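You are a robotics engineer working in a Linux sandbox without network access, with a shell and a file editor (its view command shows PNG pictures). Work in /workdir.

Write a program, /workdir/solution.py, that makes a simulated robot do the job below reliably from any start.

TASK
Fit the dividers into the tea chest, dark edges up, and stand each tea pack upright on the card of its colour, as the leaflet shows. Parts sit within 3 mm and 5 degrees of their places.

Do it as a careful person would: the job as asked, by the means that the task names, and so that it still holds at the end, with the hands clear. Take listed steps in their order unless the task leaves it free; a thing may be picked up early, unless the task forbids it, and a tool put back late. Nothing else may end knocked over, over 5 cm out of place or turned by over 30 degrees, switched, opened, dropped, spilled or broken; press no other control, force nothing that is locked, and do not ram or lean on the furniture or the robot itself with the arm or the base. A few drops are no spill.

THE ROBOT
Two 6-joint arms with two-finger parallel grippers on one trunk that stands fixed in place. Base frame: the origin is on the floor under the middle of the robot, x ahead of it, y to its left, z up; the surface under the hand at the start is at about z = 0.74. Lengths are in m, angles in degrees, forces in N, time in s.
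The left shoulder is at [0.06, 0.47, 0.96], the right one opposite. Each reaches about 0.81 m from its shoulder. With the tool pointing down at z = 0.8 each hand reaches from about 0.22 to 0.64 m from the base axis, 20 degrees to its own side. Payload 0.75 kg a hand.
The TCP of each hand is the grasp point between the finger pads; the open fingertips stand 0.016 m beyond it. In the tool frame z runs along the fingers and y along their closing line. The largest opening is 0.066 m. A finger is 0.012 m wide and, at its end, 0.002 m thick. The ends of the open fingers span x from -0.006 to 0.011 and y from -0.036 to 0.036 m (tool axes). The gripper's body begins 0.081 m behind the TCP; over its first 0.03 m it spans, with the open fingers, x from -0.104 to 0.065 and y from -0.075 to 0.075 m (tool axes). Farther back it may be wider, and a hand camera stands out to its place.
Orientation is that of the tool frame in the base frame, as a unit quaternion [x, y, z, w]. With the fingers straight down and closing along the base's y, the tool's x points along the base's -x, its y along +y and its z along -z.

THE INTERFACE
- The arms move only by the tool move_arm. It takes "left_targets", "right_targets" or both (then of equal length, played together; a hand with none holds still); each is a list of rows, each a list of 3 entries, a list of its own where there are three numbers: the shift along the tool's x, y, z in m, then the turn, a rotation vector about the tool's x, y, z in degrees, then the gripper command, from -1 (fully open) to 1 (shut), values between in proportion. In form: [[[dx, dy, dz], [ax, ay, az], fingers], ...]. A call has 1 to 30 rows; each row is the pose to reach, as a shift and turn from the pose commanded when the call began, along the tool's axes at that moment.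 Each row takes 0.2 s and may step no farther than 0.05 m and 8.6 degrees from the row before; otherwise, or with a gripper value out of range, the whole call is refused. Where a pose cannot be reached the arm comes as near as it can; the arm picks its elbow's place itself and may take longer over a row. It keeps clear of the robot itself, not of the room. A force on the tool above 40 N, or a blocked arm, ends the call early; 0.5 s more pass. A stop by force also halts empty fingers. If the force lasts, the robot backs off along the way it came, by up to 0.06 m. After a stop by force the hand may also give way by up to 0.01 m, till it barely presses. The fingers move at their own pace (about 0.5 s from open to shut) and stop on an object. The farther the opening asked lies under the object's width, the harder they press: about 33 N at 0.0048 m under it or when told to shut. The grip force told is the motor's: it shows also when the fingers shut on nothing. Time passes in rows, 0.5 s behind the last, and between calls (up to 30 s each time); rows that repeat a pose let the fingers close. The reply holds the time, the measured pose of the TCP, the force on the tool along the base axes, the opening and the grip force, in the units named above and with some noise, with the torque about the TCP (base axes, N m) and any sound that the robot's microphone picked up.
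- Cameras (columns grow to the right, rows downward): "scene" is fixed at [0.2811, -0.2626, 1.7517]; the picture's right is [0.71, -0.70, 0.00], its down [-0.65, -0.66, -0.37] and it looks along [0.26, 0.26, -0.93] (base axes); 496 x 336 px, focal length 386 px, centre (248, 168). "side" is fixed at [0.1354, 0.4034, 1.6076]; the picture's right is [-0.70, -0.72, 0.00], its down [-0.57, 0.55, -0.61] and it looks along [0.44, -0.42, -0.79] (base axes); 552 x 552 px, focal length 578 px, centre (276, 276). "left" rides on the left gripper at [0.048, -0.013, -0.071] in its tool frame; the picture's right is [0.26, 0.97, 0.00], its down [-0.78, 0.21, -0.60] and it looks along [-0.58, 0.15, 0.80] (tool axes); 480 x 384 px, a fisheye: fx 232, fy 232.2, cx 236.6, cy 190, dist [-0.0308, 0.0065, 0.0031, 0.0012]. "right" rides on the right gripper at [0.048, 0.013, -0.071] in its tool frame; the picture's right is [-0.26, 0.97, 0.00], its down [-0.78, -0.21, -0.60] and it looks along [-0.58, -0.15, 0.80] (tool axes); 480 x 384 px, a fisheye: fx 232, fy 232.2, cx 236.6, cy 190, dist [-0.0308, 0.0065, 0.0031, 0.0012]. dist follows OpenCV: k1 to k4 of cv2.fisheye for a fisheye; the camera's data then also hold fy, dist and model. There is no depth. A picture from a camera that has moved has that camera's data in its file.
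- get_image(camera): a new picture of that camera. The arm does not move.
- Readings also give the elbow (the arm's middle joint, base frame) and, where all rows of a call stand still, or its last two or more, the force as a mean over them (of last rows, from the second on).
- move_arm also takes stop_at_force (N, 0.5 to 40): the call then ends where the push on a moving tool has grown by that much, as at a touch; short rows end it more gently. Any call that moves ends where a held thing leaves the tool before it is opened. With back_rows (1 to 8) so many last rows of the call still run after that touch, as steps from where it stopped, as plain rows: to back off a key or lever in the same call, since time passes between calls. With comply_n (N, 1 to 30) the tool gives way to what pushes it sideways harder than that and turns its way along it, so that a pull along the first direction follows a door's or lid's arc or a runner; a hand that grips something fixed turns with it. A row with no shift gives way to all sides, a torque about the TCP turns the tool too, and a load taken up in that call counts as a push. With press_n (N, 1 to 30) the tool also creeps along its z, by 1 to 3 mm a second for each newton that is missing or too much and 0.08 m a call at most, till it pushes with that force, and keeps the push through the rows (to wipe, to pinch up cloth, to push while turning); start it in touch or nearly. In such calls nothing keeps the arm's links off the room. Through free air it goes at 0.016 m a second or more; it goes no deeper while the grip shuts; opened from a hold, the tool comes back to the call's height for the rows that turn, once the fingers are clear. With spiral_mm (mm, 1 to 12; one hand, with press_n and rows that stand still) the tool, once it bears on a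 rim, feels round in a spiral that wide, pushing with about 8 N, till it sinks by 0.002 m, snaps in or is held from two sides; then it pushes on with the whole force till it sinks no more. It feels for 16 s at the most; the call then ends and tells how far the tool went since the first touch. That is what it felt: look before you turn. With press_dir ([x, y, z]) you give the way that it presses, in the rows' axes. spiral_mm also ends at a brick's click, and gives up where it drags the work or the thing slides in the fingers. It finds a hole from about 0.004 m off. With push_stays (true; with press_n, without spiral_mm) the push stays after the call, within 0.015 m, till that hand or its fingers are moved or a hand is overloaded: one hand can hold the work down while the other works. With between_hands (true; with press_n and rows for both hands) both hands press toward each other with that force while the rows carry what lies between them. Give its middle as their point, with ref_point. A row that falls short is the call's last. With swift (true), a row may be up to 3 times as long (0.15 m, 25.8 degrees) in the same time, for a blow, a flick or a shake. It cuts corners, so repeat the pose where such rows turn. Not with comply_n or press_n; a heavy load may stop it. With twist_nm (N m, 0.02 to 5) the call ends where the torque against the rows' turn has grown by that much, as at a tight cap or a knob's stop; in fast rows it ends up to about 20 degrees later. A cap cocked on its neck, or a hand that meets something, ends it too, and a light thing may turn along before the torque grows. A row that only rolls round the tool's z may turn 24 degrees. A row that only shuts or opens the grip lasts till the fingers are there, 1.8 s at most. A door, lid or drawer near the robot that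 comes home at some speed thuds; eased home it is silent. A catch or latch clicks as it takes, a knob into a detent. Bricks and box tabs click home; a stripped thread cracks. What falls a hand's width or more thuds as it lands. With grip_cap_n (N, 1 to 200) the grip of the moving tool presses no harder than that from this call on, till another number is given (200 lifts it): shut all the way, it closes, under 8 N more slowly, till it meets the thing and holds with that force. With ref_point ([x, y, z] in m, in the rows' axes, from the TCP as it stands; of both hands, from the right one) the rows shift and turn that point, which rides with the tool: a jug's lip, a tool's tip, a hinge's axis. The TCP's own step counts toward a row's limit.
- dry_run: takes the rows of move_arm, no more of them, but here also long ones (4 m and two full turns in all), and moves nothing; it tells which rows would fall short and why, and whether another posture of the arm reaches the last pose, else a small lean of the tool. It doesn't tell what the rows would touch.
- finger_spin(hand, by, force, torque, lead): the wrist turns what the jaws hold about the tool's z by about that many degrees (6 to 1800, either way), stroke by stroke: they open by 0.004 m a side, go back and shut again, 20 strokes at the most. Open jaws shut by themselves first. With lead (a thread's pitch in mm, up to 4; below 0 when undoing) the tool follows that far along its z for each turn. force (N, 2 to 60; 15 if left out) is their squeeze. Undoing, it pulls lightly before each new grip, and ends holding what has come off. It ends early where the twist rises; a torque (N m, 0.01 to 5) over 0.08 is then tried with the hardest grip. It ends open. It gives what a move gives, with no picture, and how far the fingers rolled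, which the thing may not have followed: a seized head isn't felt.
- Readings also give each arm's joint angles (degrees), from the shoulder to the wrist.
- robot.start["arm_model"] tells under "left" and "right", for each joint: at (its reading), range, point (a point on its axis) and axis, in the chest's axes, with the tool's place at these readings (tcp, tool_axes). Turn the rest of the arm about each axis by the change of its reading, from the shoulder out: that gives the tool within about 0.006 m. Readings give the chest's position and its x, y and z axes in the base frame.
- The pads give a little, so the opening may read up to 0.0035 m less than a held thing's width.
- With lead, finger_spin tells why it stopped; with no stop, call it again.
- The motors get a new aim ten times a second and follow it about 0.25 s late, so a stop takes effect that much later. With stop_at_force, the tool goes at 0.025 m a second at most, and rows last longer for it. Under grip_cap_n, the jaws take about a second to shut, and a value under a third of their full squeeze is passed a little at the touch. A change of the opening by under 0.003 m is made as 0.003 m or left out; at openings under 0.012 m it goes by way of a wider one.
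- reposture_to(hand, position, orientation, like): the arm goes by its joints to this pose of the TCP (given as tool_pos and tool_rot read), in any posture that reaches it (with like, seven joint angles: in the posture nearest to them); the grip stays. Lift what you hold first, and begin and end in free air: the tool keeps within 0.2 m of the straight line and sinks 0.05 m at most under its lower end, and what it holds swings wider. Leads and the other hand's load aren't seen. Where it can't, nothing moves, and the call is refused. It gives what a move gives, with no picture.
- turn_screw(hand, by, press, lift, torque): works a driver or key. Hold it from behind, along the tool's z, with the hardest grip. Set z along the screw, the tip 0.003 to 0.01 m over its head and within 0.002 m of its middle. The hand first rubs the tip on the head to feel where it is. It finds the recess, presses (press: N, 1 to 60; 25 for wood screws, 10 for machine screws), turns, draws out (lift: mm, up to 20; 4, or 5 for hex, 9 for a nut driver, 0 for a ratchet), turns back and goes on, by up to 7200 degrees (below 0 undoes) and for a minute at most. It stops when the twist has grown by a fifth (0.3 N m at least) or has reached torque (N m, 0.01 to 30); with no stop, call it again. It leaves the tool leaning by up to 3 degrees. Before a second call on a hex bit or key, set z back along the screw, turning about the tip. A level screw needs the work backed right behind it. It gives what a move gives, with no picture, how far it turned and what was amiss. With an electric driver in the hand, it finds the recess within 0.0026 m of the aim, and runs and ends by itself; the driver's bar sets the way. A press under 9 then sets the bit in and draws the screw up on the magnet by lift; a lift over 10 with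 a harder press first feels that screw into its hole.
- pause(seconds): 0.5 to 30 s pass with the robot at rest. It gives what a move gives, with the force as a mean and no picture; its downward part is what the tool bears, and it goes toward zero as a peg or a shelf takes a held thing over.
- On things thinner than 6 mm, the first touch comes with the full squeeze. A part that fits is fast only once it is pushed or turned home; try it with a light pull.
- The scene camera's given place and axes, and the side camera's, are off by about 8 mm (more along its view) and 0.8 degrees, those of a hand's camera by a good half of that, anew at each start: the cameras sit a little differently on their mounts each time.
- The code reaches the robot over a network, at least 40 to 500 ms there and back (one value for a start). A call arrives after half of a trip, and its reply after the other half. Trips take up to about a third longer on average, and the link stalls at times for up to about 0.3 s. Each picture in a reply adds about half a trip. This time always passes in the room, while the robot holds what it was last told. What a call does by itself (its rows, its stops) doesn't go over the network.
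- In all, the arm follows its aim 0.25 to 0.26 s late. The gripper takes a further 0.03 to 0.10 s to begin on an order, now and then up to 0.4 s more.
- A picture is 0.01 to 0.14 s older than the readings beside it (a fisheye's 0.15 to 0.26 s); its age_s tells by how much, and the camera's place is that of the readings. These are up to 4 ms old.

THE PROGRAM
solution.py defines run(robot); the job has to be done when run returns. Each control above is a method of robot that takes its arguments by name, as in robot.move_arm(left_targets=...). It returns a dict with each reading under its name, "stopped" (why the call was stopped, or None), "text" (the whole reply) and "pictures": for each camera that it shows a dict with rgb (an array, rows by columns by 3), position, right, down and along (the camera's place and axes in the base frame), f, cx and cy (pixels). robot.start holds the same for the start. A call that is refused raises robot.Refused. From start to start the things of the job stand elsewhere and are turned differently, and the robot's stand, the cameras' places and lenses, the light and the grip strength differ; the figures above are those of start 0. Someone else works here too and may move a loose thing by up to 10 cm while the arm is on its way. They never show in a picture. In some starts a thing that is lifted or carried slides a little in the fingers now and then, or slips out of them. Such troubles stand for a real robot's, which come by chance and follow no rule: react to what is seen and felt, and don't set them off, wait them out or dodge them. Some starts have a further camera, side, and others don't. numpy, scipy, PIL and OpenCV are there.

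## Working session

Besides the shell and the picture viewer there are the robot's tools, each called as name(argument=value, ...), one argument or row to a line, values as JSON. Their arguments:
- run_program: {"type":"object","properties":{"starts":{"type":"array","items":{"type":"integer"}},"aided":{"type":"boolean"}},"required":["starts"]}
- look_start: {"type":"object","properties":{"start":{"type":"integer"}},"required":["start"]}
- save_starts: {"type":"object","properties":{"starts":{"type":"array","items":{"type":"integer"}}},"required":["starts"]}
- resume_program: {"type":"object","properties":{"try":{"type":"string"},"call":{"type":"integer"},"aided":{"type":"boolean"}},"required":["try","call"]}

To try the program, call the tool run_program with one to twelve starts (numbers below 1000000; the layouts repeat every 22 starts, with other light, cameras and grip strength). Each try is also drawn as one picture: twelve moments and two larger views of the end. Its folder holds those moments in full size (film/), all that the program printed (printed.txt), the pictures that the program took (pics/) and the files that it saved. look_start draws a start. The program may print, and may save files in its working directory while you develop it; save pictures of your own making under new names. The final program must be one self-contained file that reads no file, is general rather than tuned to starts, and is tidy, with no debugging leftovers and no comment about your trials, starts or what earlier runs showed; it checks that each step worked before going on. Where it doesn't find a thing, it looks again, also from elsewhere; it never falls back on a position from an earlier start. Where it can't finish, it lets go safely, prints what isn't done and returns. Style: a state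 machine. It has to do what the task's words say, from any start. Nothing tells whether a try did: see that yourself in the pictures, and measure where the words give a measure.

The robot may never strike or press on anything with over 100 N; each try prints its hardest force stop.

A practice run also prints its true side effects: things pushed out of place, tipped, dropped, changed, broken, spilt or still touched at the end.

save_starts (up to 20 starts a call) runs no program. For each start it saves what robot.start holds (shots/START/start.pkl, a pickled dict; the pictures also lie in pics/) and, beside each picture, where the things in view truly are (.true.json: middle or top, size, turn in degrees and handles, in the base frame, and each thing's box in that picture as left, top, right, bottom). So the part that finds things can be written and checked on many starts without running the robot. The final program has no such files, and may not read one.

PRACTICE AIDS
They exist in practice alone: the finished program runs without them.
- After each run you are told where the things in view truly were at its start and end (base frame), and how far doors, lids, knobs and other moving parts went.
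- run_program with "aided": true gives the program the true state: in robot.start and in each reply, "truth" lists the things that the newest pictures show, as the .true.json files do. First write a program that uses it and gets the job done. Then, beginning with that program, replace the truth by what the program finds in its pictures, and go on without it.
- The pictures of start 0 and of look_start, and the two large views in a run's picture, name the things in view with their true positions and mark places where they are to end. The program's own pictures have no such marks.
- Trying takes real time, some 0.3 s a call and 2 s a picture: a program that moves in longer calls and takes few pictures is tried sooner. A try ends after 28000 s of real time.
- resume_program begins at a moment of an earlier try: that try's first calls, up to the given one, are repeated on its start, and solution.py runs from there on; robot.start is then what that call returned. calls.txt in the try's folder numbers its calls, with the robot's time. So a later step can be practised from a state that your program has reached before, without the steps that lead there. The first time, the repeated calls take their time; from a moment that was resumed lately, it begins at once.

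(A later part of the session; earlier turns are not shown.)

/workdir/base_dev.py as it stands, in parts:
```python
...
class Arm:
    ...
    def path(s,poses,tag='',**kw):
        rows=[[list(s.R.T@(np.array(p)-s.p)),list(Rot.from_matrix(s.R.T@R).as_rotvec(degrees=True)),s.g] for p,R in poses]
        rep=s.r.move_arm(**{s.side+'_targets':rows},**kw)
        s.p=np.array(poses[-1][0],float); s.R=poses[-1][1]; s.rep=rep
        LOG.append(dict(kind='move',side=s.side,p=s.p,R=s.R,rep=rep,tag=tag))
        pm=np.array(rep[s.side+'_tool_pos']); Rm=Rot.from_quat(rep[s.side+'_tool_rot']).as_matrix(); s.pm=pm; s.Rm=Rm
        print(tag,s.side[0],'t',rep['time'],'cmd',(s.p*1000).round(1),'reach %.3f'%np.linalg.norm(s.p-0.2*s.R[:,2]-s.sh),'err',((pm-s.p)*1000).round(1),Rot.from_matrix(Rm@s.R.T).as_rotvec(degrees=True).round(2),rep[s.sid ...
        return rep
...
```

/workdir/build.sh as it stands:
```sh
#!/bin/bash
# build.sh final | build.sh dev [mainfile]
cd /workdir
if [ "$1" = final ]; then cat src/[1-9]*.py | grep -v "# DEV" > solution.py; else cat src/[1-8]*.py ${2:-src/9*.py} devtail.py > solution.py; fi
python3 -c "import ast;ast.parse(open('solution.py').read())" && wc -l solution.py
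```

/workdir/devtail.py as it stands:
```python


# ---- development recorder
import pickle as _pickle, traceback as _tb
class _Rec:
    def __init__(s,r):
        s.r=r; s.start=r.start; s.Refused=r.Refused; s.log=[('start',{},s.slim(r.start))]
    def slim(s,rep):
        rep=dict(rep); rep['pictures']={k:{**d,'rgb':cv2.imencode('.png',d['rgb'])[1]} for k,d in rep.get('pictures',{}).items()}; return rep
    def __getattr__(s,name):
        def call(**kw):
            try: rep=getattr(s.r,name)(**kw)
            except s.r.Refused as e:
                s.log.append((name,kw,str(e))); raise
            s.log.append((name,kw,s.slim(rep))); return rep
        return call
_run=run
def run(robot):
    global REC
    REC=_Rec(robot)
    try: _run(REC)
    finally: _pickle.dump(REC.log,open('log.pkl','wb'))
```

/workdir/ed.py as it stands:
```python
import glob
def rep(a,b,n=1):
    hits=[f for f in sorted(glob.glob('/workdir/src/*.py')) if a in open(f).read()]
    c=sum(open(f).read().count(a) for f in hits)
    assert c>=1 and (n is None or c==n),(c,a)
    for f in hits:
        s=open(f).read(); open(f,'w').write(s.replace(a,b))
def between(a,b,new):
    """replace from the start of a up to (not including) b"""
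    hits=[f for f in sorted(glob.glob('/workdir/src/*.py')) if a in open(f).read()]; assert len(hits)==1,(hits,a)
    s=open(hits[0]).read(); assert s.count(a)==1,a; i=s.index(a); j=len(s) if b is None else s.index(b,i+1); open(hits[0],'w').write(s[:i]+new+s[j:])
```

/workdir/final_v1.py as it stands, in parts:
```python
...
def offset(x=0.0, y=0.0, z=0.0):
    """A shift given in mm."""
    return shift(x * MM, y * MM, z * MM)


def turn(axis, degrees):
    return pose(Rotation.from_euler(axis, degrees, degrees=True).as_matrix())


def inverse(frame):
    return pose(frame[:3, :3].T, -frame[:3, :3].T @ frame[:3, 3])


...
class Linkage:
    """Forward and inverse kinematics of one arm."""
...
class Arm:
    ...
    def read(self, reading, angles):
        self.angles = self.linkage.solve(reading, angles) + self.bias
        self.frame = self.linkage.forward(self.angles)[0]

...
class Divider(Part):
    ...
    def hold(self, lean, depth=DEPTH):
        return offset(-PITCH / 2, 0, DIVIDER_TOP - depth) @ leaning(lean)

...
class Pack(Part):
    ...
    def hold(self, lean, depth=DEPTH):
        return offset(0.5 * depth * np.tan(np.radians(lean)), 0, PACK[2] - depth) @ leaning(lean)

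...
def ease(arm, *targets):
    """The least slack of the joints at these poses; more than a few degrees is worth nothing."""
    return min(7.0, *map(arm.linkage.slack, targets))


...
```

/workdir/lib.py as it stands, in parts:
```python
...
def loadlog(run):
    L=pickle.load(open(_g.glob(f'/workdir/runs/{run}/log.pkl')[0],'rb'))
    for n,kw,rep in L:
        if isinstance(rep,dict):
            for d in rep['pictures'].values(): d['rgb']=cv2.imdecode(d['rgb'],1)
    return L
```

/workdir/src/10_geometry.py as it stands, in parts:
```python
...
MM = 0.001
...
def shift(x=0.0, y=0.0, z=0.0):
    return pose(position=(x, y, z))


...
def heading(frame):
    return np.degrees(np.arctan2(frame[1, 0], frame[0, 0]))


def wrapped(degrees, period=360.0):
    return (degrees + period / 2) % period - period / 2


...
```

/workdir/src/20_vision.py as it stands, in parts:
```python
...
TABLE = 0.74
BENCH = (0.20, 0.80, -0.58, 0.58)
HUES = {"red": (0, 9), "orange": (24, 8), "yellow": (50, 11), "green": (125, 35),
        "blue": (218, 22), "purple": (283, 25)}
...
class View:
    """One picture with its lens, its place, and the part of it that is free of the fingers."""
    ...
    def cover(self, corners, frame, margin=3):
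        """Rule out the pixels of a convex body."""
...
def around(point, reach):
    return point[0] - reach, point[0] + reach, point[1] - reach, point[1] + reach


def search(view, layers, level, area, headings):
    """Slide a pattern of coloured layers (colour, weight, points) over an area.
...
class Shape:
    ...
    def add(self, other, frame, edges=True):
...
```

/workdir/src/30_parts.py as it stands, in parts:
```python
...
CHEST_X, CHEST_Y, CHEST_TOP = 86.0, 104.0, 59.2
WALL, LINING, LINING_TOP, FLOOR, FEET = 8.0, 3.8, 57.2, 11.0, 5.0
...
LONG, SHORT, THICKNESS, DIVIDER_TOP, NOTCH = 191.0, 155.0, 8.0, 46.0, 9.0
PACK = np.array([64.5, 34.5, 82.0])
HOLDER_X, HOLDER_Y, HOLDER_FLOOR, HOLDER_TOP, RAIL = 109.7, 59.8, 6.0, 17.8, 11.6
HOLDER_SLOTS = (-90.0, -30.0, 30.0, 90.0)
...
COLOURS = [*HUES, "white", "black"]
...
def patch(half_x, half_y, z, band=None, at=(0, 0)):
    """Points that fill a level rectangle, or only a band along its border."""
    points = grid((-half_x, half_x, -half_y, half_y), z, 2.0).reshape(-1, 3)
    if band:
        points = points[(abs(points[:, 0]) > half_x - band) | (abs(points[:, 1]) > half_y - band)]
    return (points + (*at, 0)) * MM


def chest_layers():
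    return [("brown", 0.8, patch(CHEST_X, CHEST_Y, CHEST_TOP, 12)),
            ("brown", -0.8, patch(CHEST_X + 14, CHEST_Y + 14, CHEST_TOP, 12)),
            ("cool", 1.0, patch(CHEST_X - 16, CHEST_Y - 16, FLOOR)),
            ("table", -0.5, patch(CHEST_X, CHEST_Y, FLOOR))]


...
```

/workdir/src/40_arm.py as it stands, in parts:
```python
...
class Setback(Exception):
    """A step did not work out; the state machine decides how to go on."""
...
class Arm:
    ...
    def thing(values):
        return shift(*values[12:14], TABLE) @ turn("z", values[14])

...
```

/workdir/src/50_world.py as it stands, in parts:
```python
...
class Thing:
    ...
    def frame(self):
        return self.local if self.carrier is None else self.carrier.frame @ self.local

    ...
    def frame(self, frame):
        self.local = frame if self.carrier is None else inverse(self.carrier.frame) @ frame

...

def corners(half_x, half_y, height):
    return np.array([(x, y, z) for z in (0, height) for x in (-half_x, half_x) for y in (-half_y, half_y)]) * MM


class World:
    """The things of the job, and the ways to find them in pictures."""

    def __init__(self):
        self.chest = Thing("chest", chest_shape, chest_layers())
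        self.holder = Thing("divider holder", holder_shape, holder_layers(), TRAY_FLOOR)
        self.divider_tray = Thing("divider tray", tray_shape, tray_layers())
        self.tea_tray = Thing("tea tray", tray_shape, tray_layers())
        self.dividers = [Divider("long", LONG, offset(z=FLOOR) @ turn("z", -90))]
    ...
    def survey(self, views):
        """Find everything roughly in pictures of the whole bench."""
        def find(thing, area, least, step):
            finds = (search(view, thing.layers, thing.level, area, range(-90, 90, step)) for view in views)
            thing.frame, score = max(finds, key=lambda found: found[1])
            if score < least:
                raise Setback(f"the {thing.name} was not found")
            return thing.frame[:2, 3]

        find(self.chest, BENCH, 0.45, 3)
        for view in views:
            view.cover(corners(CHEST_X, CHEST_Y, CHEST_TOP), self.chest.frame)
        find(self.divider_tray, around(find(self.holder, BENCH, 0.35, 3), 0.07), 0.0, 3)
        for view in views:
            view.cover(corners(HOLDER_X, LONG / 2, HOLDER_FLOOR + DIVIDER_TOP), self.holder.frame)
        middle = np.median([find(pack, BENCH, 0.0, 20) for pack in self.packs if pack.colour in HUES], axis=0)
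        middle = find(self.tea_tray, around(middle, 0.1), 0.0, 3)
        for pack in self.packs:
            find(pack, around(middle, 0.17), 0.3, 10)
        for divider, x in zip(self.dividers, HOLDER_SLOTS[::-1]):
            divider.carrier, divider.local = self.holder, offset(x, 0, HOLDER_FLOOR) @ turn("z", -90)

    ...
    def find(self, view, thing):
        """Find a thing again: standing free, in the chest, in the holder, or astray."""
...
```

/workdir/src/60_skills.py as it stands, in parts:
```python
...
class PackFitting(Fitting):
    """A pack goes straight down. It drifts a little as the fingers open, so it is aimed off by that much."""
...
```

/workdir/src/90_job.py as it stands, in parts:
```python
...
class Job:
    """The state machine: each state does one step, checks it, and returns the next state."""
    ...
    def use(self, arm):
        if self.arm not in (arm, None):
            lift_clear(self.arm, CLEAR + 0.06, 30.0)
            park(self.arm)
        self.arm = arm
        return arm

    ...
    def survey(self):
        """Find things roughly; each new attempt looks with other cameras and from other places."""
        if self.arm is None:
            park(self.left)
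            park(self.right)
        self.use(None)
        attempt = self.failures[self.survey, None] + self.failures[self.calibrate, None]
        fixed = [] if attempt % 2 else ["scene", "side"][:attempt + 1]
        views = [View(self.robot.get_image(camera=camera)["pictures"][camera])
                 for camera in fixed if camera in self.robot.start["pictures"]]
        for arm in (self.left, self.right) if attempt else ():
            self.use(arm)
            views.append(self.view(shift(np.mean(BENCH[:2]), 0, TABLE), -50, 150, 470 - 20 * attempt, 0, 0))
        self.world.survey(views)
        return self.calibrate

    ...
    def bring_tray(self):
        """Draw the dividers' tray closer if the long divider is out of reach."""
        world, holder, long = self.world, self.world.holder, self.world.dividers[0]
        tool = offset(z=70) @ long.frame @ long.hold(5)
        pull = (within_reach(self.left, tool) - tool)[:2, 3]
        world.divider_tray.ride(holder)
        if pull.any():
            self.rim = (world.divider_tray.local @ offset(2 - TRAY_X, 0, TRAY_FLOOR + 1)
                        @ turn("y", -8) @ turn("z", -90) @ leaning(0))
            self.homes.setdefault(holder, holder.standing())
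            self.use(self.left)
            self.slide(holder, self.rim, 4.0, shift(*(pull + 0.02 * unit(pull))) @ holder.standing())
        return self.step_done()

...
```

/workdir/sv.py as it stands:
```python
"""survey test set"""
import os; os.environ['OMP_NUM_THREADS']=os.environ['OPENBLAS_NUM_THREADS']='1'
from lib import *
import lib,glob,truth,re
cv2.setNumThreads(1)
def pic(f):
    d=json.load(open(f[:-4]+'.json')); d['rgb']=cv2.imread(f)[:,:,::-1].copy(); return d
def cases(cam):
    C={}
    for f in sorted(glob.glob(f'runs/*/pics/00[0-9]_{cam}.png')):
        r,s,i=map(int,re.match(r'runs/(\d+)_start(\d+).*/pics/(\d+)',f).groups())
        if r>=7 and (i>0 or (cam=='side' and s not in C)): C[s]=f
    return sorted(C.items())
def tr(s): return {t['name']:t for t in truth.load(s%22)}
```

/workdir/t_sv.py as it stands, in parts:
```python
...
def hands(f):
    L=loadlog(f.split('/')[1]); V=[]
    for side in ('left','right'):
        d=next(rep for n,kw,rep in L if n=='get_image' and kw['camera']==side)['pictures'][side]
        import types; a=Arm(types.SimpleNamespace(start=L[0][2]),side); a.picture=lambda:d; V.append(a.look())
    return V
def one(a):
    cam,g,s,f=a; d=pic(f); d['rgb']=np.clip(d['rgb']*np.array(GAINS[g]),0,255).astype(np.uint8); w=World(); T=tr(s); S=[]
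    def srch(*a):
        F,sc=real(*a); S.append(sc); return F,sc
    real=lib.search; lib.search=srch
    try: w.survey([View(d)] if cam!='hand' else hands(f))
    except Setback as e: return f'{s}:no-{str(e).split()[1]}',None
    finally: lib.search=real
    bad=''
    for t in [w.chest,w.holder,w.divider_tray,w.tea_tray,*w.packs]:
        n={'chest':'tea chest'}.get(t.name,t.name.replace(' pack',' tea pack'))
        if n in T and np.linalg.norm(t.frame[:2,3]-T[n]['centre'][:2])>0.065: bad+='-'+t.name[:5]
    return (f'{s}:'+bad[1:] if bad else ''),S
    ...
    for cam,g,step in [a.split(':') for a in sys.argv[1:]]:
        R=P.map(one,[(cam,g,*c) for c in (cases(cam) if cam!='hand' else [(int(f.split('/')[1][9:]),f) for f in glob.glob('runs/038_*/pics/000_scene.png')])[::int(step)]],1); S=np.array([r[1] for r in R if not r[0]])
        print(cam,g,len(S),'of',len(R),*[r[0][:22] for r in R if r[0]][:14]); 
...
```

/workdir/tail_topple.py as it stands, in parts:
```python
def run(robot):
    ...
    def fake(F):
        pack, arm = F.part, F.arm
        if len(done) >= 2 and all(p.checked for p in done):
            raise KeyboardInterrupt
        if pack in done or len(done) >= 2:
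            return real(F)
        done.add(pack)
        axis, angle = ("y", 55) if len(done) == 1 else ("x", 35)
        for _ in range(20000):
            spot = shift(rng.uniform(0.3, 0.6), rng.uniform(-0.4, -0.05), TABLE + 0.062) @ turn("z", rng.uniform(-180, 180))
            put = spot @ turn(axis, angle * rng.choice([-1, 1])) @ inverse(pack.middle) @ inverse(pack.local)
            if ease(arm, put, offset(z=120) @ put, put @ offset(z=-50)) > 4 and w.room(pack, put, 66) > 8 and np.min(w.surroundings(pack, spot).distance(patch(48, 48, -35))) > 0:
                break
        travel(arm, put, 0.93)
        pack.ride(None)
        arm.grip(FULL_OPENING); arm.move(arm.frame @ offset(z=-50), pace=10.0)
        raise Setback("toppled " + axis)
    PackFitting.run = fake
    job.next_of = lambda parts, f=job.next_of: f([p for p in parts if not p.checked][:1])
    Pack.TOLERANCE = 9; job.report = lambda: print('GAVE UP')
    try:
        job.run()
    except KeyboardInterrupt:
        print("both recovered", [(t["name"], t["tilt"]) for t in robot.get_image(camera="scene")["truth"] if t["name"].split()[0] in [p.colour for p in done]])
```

View /workdir/v/m.png

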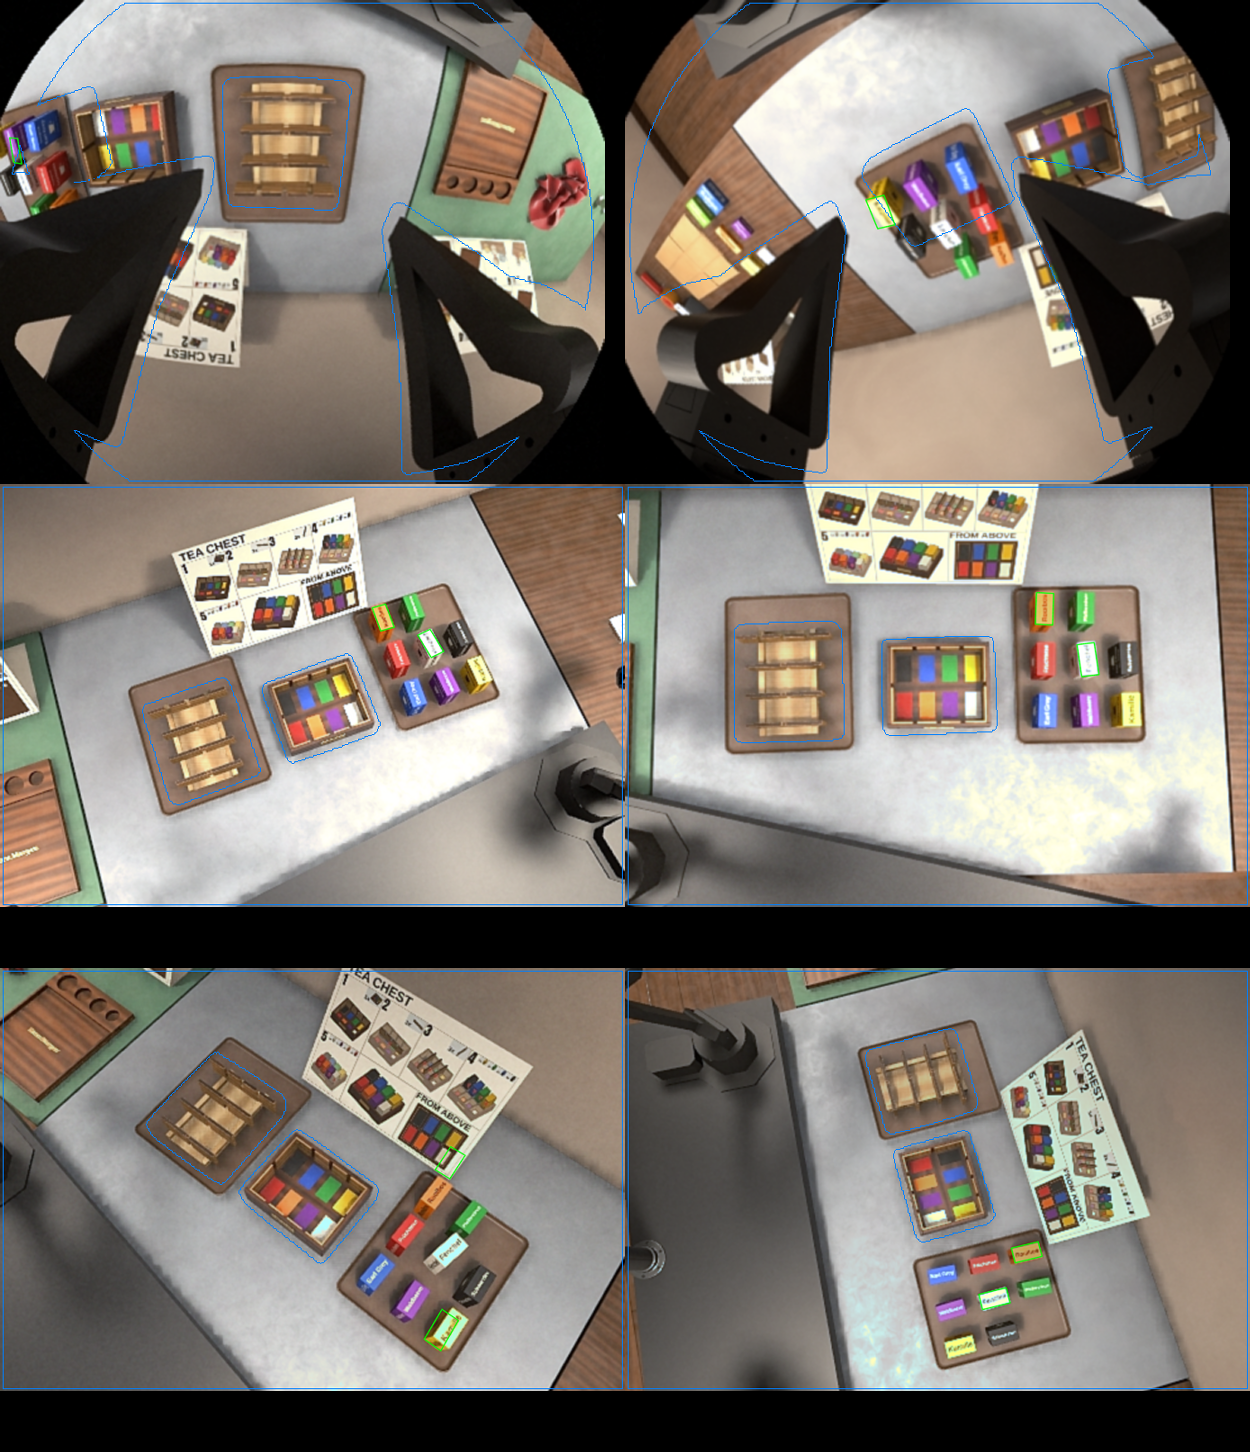

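```bash
cd /workdir && cat > /tmp/s.py <<'E'
import sys; sys.path.insert(0,'/workdir')
from t_sv import *
X,Y=CHEST_X,CHEST_Y
base=chest_layers()
P={'base':base,
 'wood':base+[("wood",1.0,patch(X-WALL,Y-WALL,45,8))],
 'wood+cool':base+[("wood",1.0,patch(X-WALL,Y-WALL,45,8)),("cool",-2.0,patch(X+20,Y+20,CHEST_TOP,32))],
 'b':[("brown",0.5,patch(X,Y,CHEST_TOP,12)),("table",0.5,patch(X+14,Y+14,CHEST_TOP,12)),("cool",2.0,patch(X-16,Y-40,FLOOR)),("wood",1.0,patch(X-WALL,Y-WALL,45,8)),("cool",-2.0,patch(X+20,Y+20,CHEST_TOP,32))],
 'c':[("brown",0.8,patch(X,Y,CHEST_TOP,12)),("brown",-0.8,patch(X+14,Y+14,CHEST_TOP,12)),("cool",2.0,patch(X-16,Y-16,FLOOR)),("wood",1.0,patch(X-WALL,Y-WALL,45,8)),("cool",-3.0,patch(X+20,Y+20,CHEST_TOP,32))]}
def job(a):
    g,s,f=a; T=tr(s); c=T['tea chest']['centre'] if 'tea chest' in T else {3:(.518,-.027),14:(.54,-.085)}[s%22]
    v=hands(f)[g=='right'] if g in('left','right') else View(pic(f)); out=[]
    for n,Ly in P.items():
        H=range(-90,90,9)
        F,t=search(v,Ly,TABLE,around(c,.07),H)
        f1=search(v,Ly,TABLE,(.2,.8,-.58,c[1]-.1),H)[1]; f2=search(v,Ly,TABLE,(.2,.8,c[1]+.1,.58),H)[1]
        out.append((t,t-f1,t-f2,abs(wrapped(heading(F)-T['long divider']['yaw']-90,180))))
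    return out
H=[(int(f.split('/')[1][9:]),f) for f in glob.glob('runs/038_*/pics/000_scene.png')]
with Pool(2) as Q:
  for g,C in ('scene',cases('scene')[::7]),('side',[c for c in cases('side') if '000_' not in c[1]]),('left',H),('right',H):
    R=np.array(Q.map(job,[(g,*c) for c in C],1))
    for k,n in enumerate(P): print(g,len(R),f'{n:10}','min',R[:,k,:3].min(0),'med',np.median(R[:,k,:3],0),'yaw',R[:,k,3].max())
E
time python3 /tmp/s.py
```

```text
scene 14 base       min [0.77 0.12 0.4 ] med [0.82 0.26 0.47] yaw 5.0
scene 14 wood       min [1.12 0.43 0.41] med [1.42 0.7  0.57] yaw 5.0
scene 14 wood+cool  min [1.12 0.43 0.41] med [1.42 0.7  0.57] yaw 5.0
scene 14 b          min [1.66 0.23 0.52] med [2.05 0.59 0.77] yaw 5.0
scene 14 c          min [1.37 0.36 0.65] med [1.66 0.64 0.81] yaw 5.0
side 16 base       min [ 0.44 -0.17  0.09] med [ 0.6  -0.02  0.22] yaw 87.0
side 16 wood       min [ 0.95  0.15 -0.12] med [1.16 0.46 0.14] yaw 5.0
side 16 wood+cool  min [ 0.94  0.25 -0.12] med [1.16 0.51 0.14] yaw 5.0
side 16 b          min [ 1.7  -0.01  0.21] med [1.9  0.29 0.47] yaw 5.0
side 16 c          min [1.16 0.   0.1 ] med [1.37 0.22 0.35] yaw 87.0
left 4 base       min [ 0.36 -0.2  -0.  ] med [ 0.48 -0.1   0.11] yaw 5.0
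left 4 wood       min [ 0.79  0.03 -0.04] med [0.91 0.15 0.08] yaw 86.0
left 4 wood+cool  min [ 0.38  0.23 -0.45] med [ 0.61  0.28 -0.23] yaw 11.0
left 4 b          min [ 1.18 -0.14 -0.07] med [ 1.36 -0.    0.1 ] yaw 81.0
left 4 c          min [ 0.55  0.02 -0.28] med [ 0.75  0.11 -0.08] yaw 81.0
right 4 base       min [ 0.42 -0.34  0.11] med [ 0.47 -0.26  0.16] yaw 90.0
right 4 wood       min [ 0.72 -0.03  0.02] med [0.92 0.05 0.11] yaw 90.0
right 4 wood+cool  min [ 0.44 -0.28  0.03] med [ 0.67 -0.22  0.09] yaw 90.0
right 4 b          min [ 1.16 -0.41  0.05] med [ 1.36 -0.35  0.24] yaw 90.0
right 4 c          min [ 0.63 -0.46  0.13] med [ 0.82 -0.45  0.24] yaw 90.0
real	1m26.589s
user	2m48.527s
sys	0m1.288s
```

```bash
cd /workdir && cat > /tmp/p.py <<'E'
from ed import *
rep('''            ("cool", 1.0, patch(CHEST_X - 16''','''            ("wood", 1.0, patch(CHEST_X - WALL, CHEST_Y - WALL, LINING_TOP - 12, 8)),
            ("cool", 1.0, patch(CHEST_X - 16''')
between('        def find(thing, area, least, step):','        for divider, x in zip(self.dividers, HOLDER_SLOTS','''        def find(thing, area, least, step=3):
            finds = (search(view, thing.layers, thing.level, area, range(-90, 90, step)) for view in views)
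            thing.frame, score = max(finds, key=lambda found: found[1])
            if score < least:
                raise Setback(f"the {thing.name} was not found")
            return thing.frame[:2, 3]

        def rule_out(thing, half_x, half_y, heights):
            for view in views:
                view.cover(MM * np.array([*product((-half_x, half_x), (-half_y, half_y), heights)]), thing.frame, 1)

        find(self.divider_tray, around(find(self.holder, BENCH, 0.4), 0.07), 0.0)
        rule_out(self.holder, HOLDER_X + 5, LONG / 2 + 5, (0, HOLDER_FLOOR + DIVIDER_TOP))
        find(self.chest, BENCH, 0.85)
        rule_out(self.chest, CHEST_X + 5, CHEST_Y + 5, (0, CHEST_TOP))
        middle = np.median([find(pack, BENCH, 0.0, 20) for pack in self.packs if pack.colour in HUES], axis=0)
        middle = find(self.tea_tray, around(middle, 0.1), 0.0)
        for pack in sorted(self.packs, key=lambda pack: COLOURS.index(pack.colour)):
            find(pack, around(middle, 0.16), 0.3, 10)
            rule_out(pack, *PACK[:2] / 2, PACK[2:])
''')
between('def corners(half_x','class World:','')
rep('''        for arm in (self.left, self.right) if attempt else ():
            self.use(arm)
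            views.append(self.view(shift(np.mean(BENCH[:2]), 0, TABLE), -50, 150, 470 - 20 * attempt, 0, 0))
''','''        for arm, y, yaw in ((self.left, 30, 20), (self.right, 150, 0)) if attempt else ():
            self.use(arm)
            views.append(self.view(shift(np.mean(BENCH[:2]), 0, TABLE), -50, y, 420 - 20 * attempt, yaw, 0))
''')
E
PYTHONPATH=. python3 /tmp/p.py && cat > tail_sv.py <<'E'


def run(robot):
    job = Job(robot); w = job.world
    job.failures[job.calibrate, None] = 1
    job.agenda = [job.survey, job.finish]; job.report = lambda: None
    job.run()
    print([(t.name[:3], *(t.frame[:2, 3] * 1000).astype(int).tolist()) for t in w.packs + [w.holder]])
E
cat src/90_job.py tail_sv.py > /tmp/e.py; ./build.sh dev /tmp/e.py; (python3 t_sv.py scene:dim:5 scene:bright:5 scene:blue:5 scene:warm:7 side:plain:6 scene:plain:2 > /tmp/sv.txt 2>&1 &)
```

```text
1862 solution.py
```

run_program(
  starts=[91,95,80,90,70,89],
  aided=true,
)

```text
start 91: the program ran to its end; ended at 85 s after 42 calls; force stops 0; side effects: none; picture: runs/039_start91/film.png
truly, at the start (base frame, m): long divider middle [0.55, 0.304, 0.773], turned -76.0 degrees; short divider middle [0.375, 0.26, 0.773], turned -76.0 degrees; short divider middle [0.433, 0.275, 0.773], turned -76.0 degrees; short divider middle [0.492, 0.289, 0.773], turned -76.0 degrees; black tea pack middle [0.645, -0.385, 0.785], turned -76.0 degrees; blue tea pack middle [0.51, -0.248, 0.785], turned -80.0 degrees; green tea pack middle [0.727, -0.282, 0.785], turned -80.0 degrees; yellow tea pack middle [0.546, -0.408, 0.785], turned -77.0 degrees; red tea pack middle [0.609, -0.225, 0.785], turned -79.0 degrees; orange tea pack middle [0.708, -0.202, 0.785], turned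 -78.0 degrees; purple tea pack middle [0.528, -0.328, 0.785], turned -75.0 degrees; white tea pack middle [0.627, -0.305, 0.785], turned -74.0 degrees; cocoa drink box middle [0.402, -0.869, 0.757], turned 15.0 degrees; raisin box middle [0.524, -0.841, 0.75], turned 11.0 degrees; cheese pack middle [0.636, -0.816, 0.75], turned 14.0 degrees; tea chest middle [0.518, -0.027, 0.77], turned -77.0 degrees
truly, at the end (base frame, m): long divider middle [0.55, 0.304, 0.773], turned -76.0 degrees; short divider middle [0.375, 0.26, 0.773], turned -76.0 degrees; short divider middle [0.433, 0.275, 0.773], turned -76.0 degrees; short divider middle [0.492, 0.289, 0.773], turned -76.0 degrees; black tea pack middle [0.645, -0.385, 0.785], turned -76.0 degrees; blue tea pack middle [0.51, -0.248, 0.785], turned -80.0 degrees; green tea pack middle [0.727, -0.282, 0.785], turned -80.0 degrees; yellow tea pack middle [0.546, -0.408, 0.785], turned -77.0 degrees; red tea pack middle [0.609, -0.225, 0.785], turned -79.0 degrees; orange tea pack middle [0.708, -0.202, 0.785], turned -78.0 degrees; purple tea pack middle [0.528, -0.328, 0.785], turned -75.0 degrees; white tea pack middle [0.627, -0.305, 0.785], turned -74.0 degrees; breakfast tray middle [0.293, 0.711, 0.749], turned -77.0 degrees
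[('bla', 643, -387), ('blu', 507, -249), ('gre', 723, -286), ('yel', 544, -409), ('red', 607, -226), ('ora', 703, -204), ('pur', 526, -330), ('whi', 624, -306), ('div', 460, 281)]

start 95: the program ran to its end; ended at 92 s after 42 calls; force stops 0; side effects: none; picture: runs/039_start95/film.png
truly, at the start (base frame, m): long divider middle [0.696, 0.295, 0.773], turned -100.0 degrees; short divider middle [0.518, 0.327, 0.773], turned -100.0 degrees; short divider middle [0.578, 0.317, 0.773], turned -100.0 degrees; short divider middle [0.637, 0.306, 0.773], turned -100.0 degrees; black tea pack middle [0.507, -0.354, 0.785], turned -99.0 degrees; blue tea pack middle [0.436, -0.174, 0.785], turned -103.0 degrees; green tea pack middle [0.622, -0.291, 0.785], turned -103.0 degrees; yellow tea pack middle [0.407, -0.335, 0.785], turned -100.0 degrees; red tea pack middle [0.536, -0.192, 0.785], turned -102.0 degrees; orange tea pack middle [0.637, -0.21, 0.785], turned -101.0 degrees; purple tea pack middle [0.422, -0.255, 0.785], turned -98.0 degrees; white tea pack middle [0.496, -0.276, 0.785], turned 18.0 degrees; tea chest middle [0.53, 0.025, 0.77], turned -100.0 degrees; tea tray middle [0.522, -0.273, 0.746], turned -100.0 degrees; divider holder middle [0.607, 0.311, 0.753], turned -100.0 degrees
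truly, at the end (base frame, m): long divider middle [0.696, 0.295, 0.773], turned -100.0 degrees; short divider middle [0.518, 0.327, 0.773], turned -100.0 degrees; short divider middle [0.578, 0.317, 0.773], turned -100.0 degrees; short divider middle [0.637, 0.306, 0.773], turned -100.0 degrees; black tea pack middle [0.507, -0.354, 0.785], turned -99.0 degrees; blue tea pack middle [0.436, -0.174, 0.785], turned -103.0 degrees; green tea pack middle [0.622, -0.291, 0.785], turned -103.0 degrees; yellow tea pack middle [0.407, -0.335, 0.785], turned -100.0 degrees; red tea pack middle [0.536, -0.192, 0.785], turned -102.0 degrees; orange tea pack middle [0.637, -0.21, 0.785], turned -101.0 degrees; purple tea pack middle [0.422, -0.255, 0.785], turned -98.0 degrees; white tea pack middle [0.496, -0.276, 0.785], turned 18.0 degrees; raisin box middle [0.217, -0.726, 0.75], turned -12.0 degrees; cocoa drink box middle [0.094, -0.704, 0.757], turned -8.0 degrees; cheese pack middle [0.33, -0.746, 0.75], turned -9.0 degrees
[('bla', 514, -349), ('blu', 442, -169), ('gre', 629, -286), ('yel', 413, -331), ('red', 543, -187), ('ora', 669, -227), ('pur', 428, -249), ('whi', 502, -271), ('div', 613, 311)]

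start 80: the program ran to its end; ended at 146 s after 62 calls; force stops 0; side effects: none; picture: runs/039_start80/film.png
truly, at the start (base frame, m): long divider middle [0.607, 0.258, 0.773], turned -81.0 degrees; short divider middle [0.429, 0.23, 0.773], turned -81.0 degrees; short divider middle [0.489, 0.239, 0.773], turned -81.0 degrees; short divider middle [0.548, 0.249, 0.773], turned -81.0 degrees; black tea pack middle [0.645, -0.454, 0.785], turned -80.0 degrees; blue tea pack middle [0.52, -0.307, 0.785], turned -84.0 degrees; green tea pack middle [0.734, -0.357, 0.785], turned -84.0 degrees; yellow tea pack middle [0.545, -0.469, 0.785], turned -81.0 degrees; red tea pack middle [0.621, -0.292, 0.785], turned -83.0 degrees; orange tea pack middle [0.722, -0.276, 0.785], turned -82.0 degrees; purple tea pack middle [0.532, -0.388, 0.785], turned -79.0 degrees; white tea pack middle [0.639, -0.388, 0.785], turned 93.0 degrees; cocoa drink box middle [0.367, -0.919, 0.757], turned 11.0 degrees; divider holder middle [0.518, 0.244, 0.753], turned -81.0 degrees; divider tray middle [0.538, 0.247, 0.746], turned -81.0 degrees; raisin box middle [0.491, -0.9, 0.75], turned 7.0 degrees
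truly, at the end (base frame, m): long divider middle [0.607, 0.258, 0.773], turned -81.0 degrees; short divider middle [0.429, 0.23, 0.773], turned -81.0 degrees; short divider middle [0.489, 0.239, 0.773], turned -81.0 degrees; short divider middle [0.548, 0.249, 0.773], turned -81.0 degrees; black tea pack middle [0.645, -0.454, 0.785], turned -80.0 degrees; blue tea pack middle [0.52, -0.307, 0.785], turned -84.0 degrees; green tea pack middle [0.734, -0.357, 0.785], turned -84.0 degrees; yellow tea pack middle [0.545, -0.469, 0.785], turned -81.0 degrees; red tea pack middle [0.621, -0.292, 0.785], turned -83.0 degrees; orange tea pack middle [0.722, -0.276, 0.785], turned -82.0 degrees; purple tea pack middle [0.532, -0.388, 0.785], turned -79.0 degrees; white tea pack middle [0.639, -0.388, 0.785], turned 93.0 degrees; breakfast tray middle [0.374, 0.665, 0.749], turned -81.0 degrees; cocoa drink box middle [0.367, -0.919, 0.757], turned 11.0 degrees
calibrate: the right arm does not reach [0.67 0.12 0.91]
[('bla', 639, -460), ('blu', 516, -311), ('gre', 729, -364), ('yel', 538, -474), ('red', 616, -297), ('ora', 719, -281), ('pur', 527, -393), ('whi', 634, -395), ('div', 518, 238)]

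start 90: the program ran to its end; ended at 86 s after 42 calls; force stops 0; side effects: none; picture: runs/039_start90/film.png
truly, at the start (base frame, m): long divider middle [0.647, 0.193, 0.773], turned -101.0 degrees; short divider middle [0.47, 0.227, 0.773], turned -101.0 degrees; short divider middle [0.529, 0.216, 0.773], turned -101.0 degrees; short divider middle [0.588, 0.204, 0.773], turned -101.0 degrees; black tea pack middle [0.478, -0.457, 0.785], turned -98.0 degrees; blue tea pack middle [0.404, -0.278, 0.785], turned -102.0 degrees; green tea pack middle [0.592, -0.392, 0.785], turned -102.0 degrees; yellow tea pack middle [0.377, -0.44, 0.785], turned -99.0 degrees; red tea pack middle [0.504, -0.295, 0.785], turned -101.0 degrees; orange tea pack middle [0.605, -0.311, 0.785], turned -100.0 degrees; purple tea pack middle [0.39, -0.359, 0.785], turned -97.0 degrees; white tea pack middle [0.503, -0.365, 0.785], turned 45.0 degrees; tea chest middle [0.494, -0.077, 0.77], turned -99.0 degrees; divider holder middle [0.558, 0.21, 0.753], turned -101.0 degrees; tea tray middle [0.491, -0.376, 0.746], turned -99.0 degrees; divider tray middle [0.578, 0.206, 0.746], turned -101.0 degrees
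truly, at the end (base frame, m): long divider middle [0.647, 0.193, 0.773], turned -101.0 degrees; short divider middle [0.47, 0.227, 0.773], turned -101.0 degrees; short divider middle [0.529, 0.216, 0.773], turned -101.0 degrees; short divider middle [0.588, 0.204, 0.773], turned -101.0 degrees; black tea pack middle [0.478, -0.457, 0.785], turned -98.0 degrees; blue tea pack middle [0.404, -0.278, 0.785], turned -102.0 degrees; green tea pack middle [0.592, -0.392, 0.785], turned -102.0 degrees; yellow tea pack middle [0.377, -0.44, 0.785], turned -99.0 degrees; red tea pack middle [0.504, -0.295, 0.785], turned -101.0 degrees; orange tea pack middle [0.605, -0.311, 0.785], turned -100.0 degrees; purple tea pack middle [0.39, -0.359, 0.785], turned -97.0 degrees; white tea pack middle [0.503, -0.365, 0.785], turned 45.0 degrees; raisin box middle [0.193, -0.834, 0.75], turned -11.0 degrees; cocoa drink box middle [0.07, -0.813, 0.757], turned -7.0 degrees; cheese pack middle [0.306, -0.852, 0.75], turned -8.0 degrees; tea tray middle [0.491, -0.376, 0.746], turned -99.0 degrees
[('bla', 468, -463), ('blu', 394, -283), ('gre', 583, -400), ('yel', 369, -444), ('red', 498, -301), ('ora', 598, -320), ('pur', 379, -363), ('whi', 498, -371), ('div', 560, 199)]

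start 70: the program ran to its end; ended at 83 s after 42 calls; force stops 0; side effects: none; picture: runs/039_start70/film.png
truly, at the start (base frame, m): long divider middle [0.58, 0.294, 0.773], turned -78.0 degrees; short divider middle [0.403, 0.258, 0.773], turned -78.0 degrees; short divider middle [0.462, 0.27, 0.773], turned -78.0 degrees; short divider middle [0.521, 0.282, 0.773], turned -78.0 degrees; black tea pack middle [0.628, -0.375, 0.785], turned -80.0 degrees; blue tea pack middle [0.5, -0.23, 0.785], turned -84.0 degrees; green tea pack middle [0.715, -0.277, 0.785], turned -84.0 degrees; yellow tea pack middle [0.527, -0.391, 0.785], turned -81.0 degrees; red tea pack middle [0.601, -0.213, 0.785], turned -83.0 degrees; orange tea pack middle [0.702, -0.196, 0.785], turned -82.0 degrees; purple tea pack middle [0.514, -0.31, 0.785], turned -79.0 degrees; white tea pack middle [0.615, -0.294, 0.785], turned -78.0 degrees; divider holder middle [0.492, 0.276, 0.753], turned -78.0 degrees; tea chest middle [0.522, -0.01, 0.77], turned -81.0 degrees; cocoa drink box middle [0.357, -0.844, 0.757], turned 11.0 degrees; divider tray middle [0.511, 0.28, 0.746], turned -78.0 degrees
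truly, at the end (base frame, m): long divider middle [0.58, 0.294, 0.773], turned -78.0 degrees; short divider middle [0.403, 0.258, 0.773], turned -78.0 degrees; short divider middle [0.462, 0.27, 0.773], turned -78.0 degrees; short divider middle [0.521, 0.282, 0.773], turned -78.0 degrees; black tea pack middle [0.628, -0.375, 0.785], turned -80.0 degrees; blue tea pack middle [0.5, -0.23, 0.785], turned -84.0 degrees; green tea pack middle [0.715, -0.277, 0.785], turned -84.0 degrees; yellow tea pack middle [0.527, -0.391, 0.785], turned -81.0 degrees; red tea pack middle [0.601, -0.213, 0.785], turned -83.0 degrees; orange tea pack middle [0.702, -0.196, 0.785], turned -82.0 degrees; purple tea pack middle [0.514, -0.31, 0.785], turned -79.0 degrees; white tea pack middle [0.615, -0.294, 0.785], turned -78.0 degrees; breakfast tray middle [0.341, 0.74, 0.749], turned -81.0 degrees; cocoa drink box middle [0.357, -0.844, 0.757], turned 11.0 degrees; raisin box middle [0.48, -0.823, 0.75], turned 7.0 degrees
[('bla', 631, -372), ('blu', 502, -227), ('gre', 716, -274), ('yel', 530, -389), ('red', 603, -210), ('ora', 704, -193), ('pur', 516, -308), ('whi', 616, -292), ('div', 492, 277)]

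start 89: the program ran to its end; ended at 79 s after 42 calls; force stops 0; side effects: none; picture: runs/039_start89/film.png
truly, at the start (base frame, m): long divider middle [0.628, 0.297, 0.773], turned -92.0 degrees; short divider middle [0.448, 0.303, 0.773], turned -92.0 degrees; short divider middle [0.508, 0.301, 0.773], turned -92.0 degrees; short divider middle [0.568, 0.299, 0.773], turned -92.0 degrees; black tea pack middle [0.536, -0.372, 0.785], turned -91.0 degrees; blue tea pack middle [0.439, -0.205, 0.785], turned -95.0 degrees; green tea pack middle [0.64, -0.294, 0.785], turned -95.0 degrees; yellow tea pack middle [0.434, -0.369, 0.785], turned -92.0 degrees; red tea pack middle [0.541, -0.208, 0.785], turned -94.0 degrees; orange tea pack middle [0.643, -0.212, 0.785], turned -93.0 degrees; purple tea pack middle [0.437, -0.287, 0.785], turned -90.0 degrees; white tea pack middle [0.539, -0.29, 0.785], turned -89.0 degrees; tea chest middle [0.503, 0.006, 0.77], turned -92.0 degrees; tea tray middle [0.539, -0.29, 0.746], turned -92.0 degrees; divider holder middle [0.538, 0.3, 0.753], turned -92.0 degrees; divider tray middle [0.558, 0.299, 0.746], turned -92.0 degrees
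truly, at the end (base frame, m): long divider middle [0.628, 0.297, 0.773], turned -92.0 degrees; short divider middle [0.448, 0.303, 0.773], turned -92.0 degrees; short divider middle [0.508, 0.301, 0.773], turned -92.0 degrees; short divider middle [0.568, 0.299, 0.773], turned -92.0 degrees; black tea pack middle [0.536, -0.372, 0.785], turned -91.0 degrees; blue tea pack middle [0.439, -0.205, 0.785], turned -95.0 degrees; green tea pack middle [0.64, -0.294, 0.785], turned -95.0 degrees; yellow tea pack middle [0.434, -0.369, 0.785], turned -92.0 degrees; red tea pack middle [0.541, -0.208, 0.785], turned -94.0 degrees; orange tea pack middle [0.643, -0.212, 0.785], turned -93.0 degrees; purple tea pack middle [0.437, -0.287, 0.785], turned -90.0 degrees; white tea pack middle [0.539, -0.29, 0.785], turned -89.0 degrees; cocoa drink box middle [0.177, -0.779, 0.757], turned 0.0 degrees; raisin box middle [0.302, -0.783, 0.75], turned -4.0 degrees; cheese pack middle [0.417, -0.787, 0.75], turned -1.0 degrees; breakfast tray middle [0.473, 0.777, 0.749], turned -92.0 degrees
[('bla', 534, -375), ('blu', 439, -207), ('gre', 638, -298), ('yel', 432, -371), ('red', 541, -211), ('ora', 643, -216), ('pur', 435, -289), ('whi', 538, -294), ('div', 543, 293)]
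```

```bash
cd /workdir && ./build.sh dev; for i in $(seq 55); do pgrep -f "python3 t_sv.py" >/dev/null || break; grep -q "scene plain" /tmp/sv.txt && break; sleep 10; done; cat /tmp/sv.txt
```

```text
1854 solution.py
```

```bash
cd /workdir && for i in $(seq 50); do grep -q "scene plain" /tmp/sv.txt && break; sleep 10; done; cat /tmp/sv.txt; cat > /tmp/p.py <<'E'
from ed import *
rep("def find(thing, area, least, step=3):","def find(thing, area, least, headings=range(-45, 45, 3)):")
rep("area, range(-90, 90, step)) for view","area, headings) for view")
rep('''        middle = np.median([find(pack, BENCH, 0.0, 20) for pack in self.packs if pack.colour in HUES], axis=0)
        middle = find(self.tea_tray, around(middle, 0.1), 0.0)
''','''        spots = [find(pack, BENCH, 0.0, range(-90, 90, 30)) for pack in self.packs if pack.colour in HUES]
        middle = find(self.tea_tray, around(np.median(spots, axis=0), 0.1), 0.0)
''')
rep("0.3, 10)\n            rule_out","0.3, range(-90, 90, 10))\n            rule_out")
E
PYTHONPATH=. python3 /tmp/p.py; sed -i 's/runs\/038_/runs\/039_/' t_sv.py; python3 t_sv.py hand:plain:1
```

```text
scene dim 20 of 20
   min [0.65 0.78 1.34 0.56 0.58 0.42 0.56 0.6  0.61 0.71 0.6  0.59 0.45 0.56 0.63 0.58 0.85 0.55] med [0.76 0.9  1.45 0.68 0.63 0.5  0.75 0.77 0.75 0.84 0.72 0.65 0.51 0.79 0.81 0.78 0.91 0.61]
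scene bright 19 of 20 0:yello-white
   min [0.58 0.78 1.34 0.52 0.44 0.52 0.56 0.59 0.61 0.67 0.56 0.45 0.47 0.57 0.63 0.65 0.73 0.39] med [0.69 0.9  1.45 0.62 0.53 0.58 0.74 0.74 0.71 0.81 0.67 0.53 0.56 0.77 0.77 0.75 0.88 0.54]
scene blue 19 of 20 0:white
   min [0.64 0.77 1.36 0.57 0.58 0.42 0.56 0.58 0.6  0.7  0.6  0.59 0.45 0.56 0.63 0.57 0.44 0.55] med [0.77 0.9  1.47 0.68 0.63 0.5  0.74 0.74 0.74 0.83 0.72 0.65 0.52 0.79 0.78 0.76 0.71 0.6 ]
scene warm 14 of 14
   min [0.63 0.78 1.24 0.59 0.49 0.38 0.61 0.64 0.63 0.77 0.59 0.41 0.42 0.62 0.65 0.64 0.81 0.58] med [0.71 0.89 1.49 0.72 0.55 0.51 0.76 0.79 0.76 0.86 0.73 0.55 0.53 0.79 0.83 0.81 0.91 0.63]
side plain 9 of 17 18:no-blue 30:no-divider 42:no-chest 48:no-red 60:chest 72:no-chest 84:no-chest 96:no-chest
   min [0.5  0.77 1.01 0.51 0.5  0.36 0.44 0.46 0.44 0.49 0.54 0.52 0.37 0.53 0.52 0.53 0.81 0.53] med [0.66 0.87 1.19 0.61 0.6  0.53 0.59 0.63 0.61 0.76 0.62 0.63 0.54 0.61 0.65 0.64 0.91 0.6 ]
scene plain 49 of 49
   min [0.69 0.57 1.31 0.57 0.59 0.45 0.55 0.61 0.61 0.51 0.59 0.61 0.48 0.56 0.65 0.61 0.82 0.55] med [0.77 0.89 1.45 0.71 0.65 0.55 0.75 0.78 0.73 0.84 0.74 0.66 0.57 0.77 0.81 0.77 0.93 0.6 ]
hand plain 5 of 6 80:black
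   min [0.63 0.5  0.42 0.33 0.96 0.93 0.23 0.61 0.26 0.64 0.28 0.51 0.23 0.54 0.23 0.7  0.23 0.56 0.15 0.49 0.15 0.61 0.15 0.63 0.19 0.53 0.15 0.63 0.19 0.72 0.19 0.59 0.22 0.81 0.19 0.52] med [0.75 0.53 0.65 0.4  1.12 1.16 0.25 0.68 0.29 0.65 0.29 0.54 0.26 0.65 0.55 0.74 0.5  0.74 0.32 0.71 0.19 0.68 0.19 0.66 0.26 0.55 0.19 0.71 0.57 0.78 0.53 0.74 0.31 0.88 0.19 0.54]
```

```bash
cd /workdir && cat > /tmp/s.py <<'E'
import sys; sys.path.insert(0,'/workdir')
from sv import *
old={}; exec(open('final_v1.py').read(),old)
for cam in ('right','left'):
    C={}
    for r in sorted(glob.glob('runs/*')):
        if not 20<=int(r[5:8])<=37: continue
        F=sorted(glob.glob(f'{r}/pics/*_{cam}.png'))
        if len(F)>8: C[int(r.split('start')[1].split('_')[0])]=F[3]
    R=np.array([View(pic(f)).balance/old['View'](pic(f)).balance for f in C.values()]); print(np.percentile(R.mean(1),[0,50,90,100]),(R/R.mean(1,keepdims=True)).min(0),(R/R.mean(1,keepdims=True)).max(0))
E
python3 /tmp/s.py
python3 - <<'E'
s=open('tail_topple.py').read()
s=s.replace("rng.uniform(0.3, 0.6), rng.uniform(-0.4, -0.05)","rng.uniform(0.48, 0.6), rng.uniform(-0.45, -0.03)")
s=s.replace("            if ease(arm, put,","            if (put @ pack.local)[:2, 2] @ (0.8, 0.6) > 0.25 and ease(arm, put,")
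s=s.replace("range(20000)","range(200000)")
open('tail_far.py','w').write(s)
E
cat src/90_job.py tail_far.py > /tmp/e.py; ./build.sh dev /tmp/e.py; cat > /tmp/g.py <<'E'
import sys; sys.path.insert(0,'/workdir')
from lib import *
L=loadlog('036_start82'); lk=Linkage(L[0][2],'right'); p=Pack('red'); p.local=inverse(p.hold(22)); rng=np.random.default_rng(0)
for axis,angle in ('y',55),('x',35):
  for lo,hi in (.4,.45),(.45,.5),(.5,.55):
    n=0
    for _ in range(1000):
        spot=shift(rng.uniform(lo,hi),rng.uniform(-.45,-.03),TABLE+.062)@turn('z',rng.uniform(-180,180)); put=spot@turn(axis,angle*rng.choice([-1,1]))@inverse(p.middle)@inverse(p.local)
        n+=(put@p.local)[:2,2]@(.8,.6)>.25 and min(map(lk.slack,(put,offset(z=120)@put,put@offset(z=-50))))>4
    print(axis,lo,n)
E
python3 /tmp/g.py
```

```text
[1.   1.   1.02 1.23] [1. 1. 1.] [1. 1. 1.]
[1.   1.   1.   1.02] [1. 1. 1.] [1. 1. 1.]
1886 solution.py
y 0.4 143
y 0.45 89
y 0.5 28
x 0.4 193
x 0.45 111
x 0.5 53
```

```bash
cd /workdir && python3 - <<'E'
s=open('tail_far.py').read()
s=s.replace("rng.uniform(0.48, 0.6)","rng.uniform(0.3, 0.6)")
s=s.replace("        done.add(pack)\n","        done.add(pack); pack.TIPPED = Pack.TIPPED[5:]\n")
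s=s.replace("    PackFitting.run = fake\n","""    PackFitting.run = fake
    global set_aside
    aside = set_aside
    def set_aside(w, arm, pack):
        aside(w, arm, pack); pack.TIPPED = Pack.TIPPED
""")
open('tail_far.py','w').write(s)
E
cat src/90_job.py tail_far.py > /tmp/e.py; ./build.sh dev /tmp/e.py
```

```text
1890 solution.py
```

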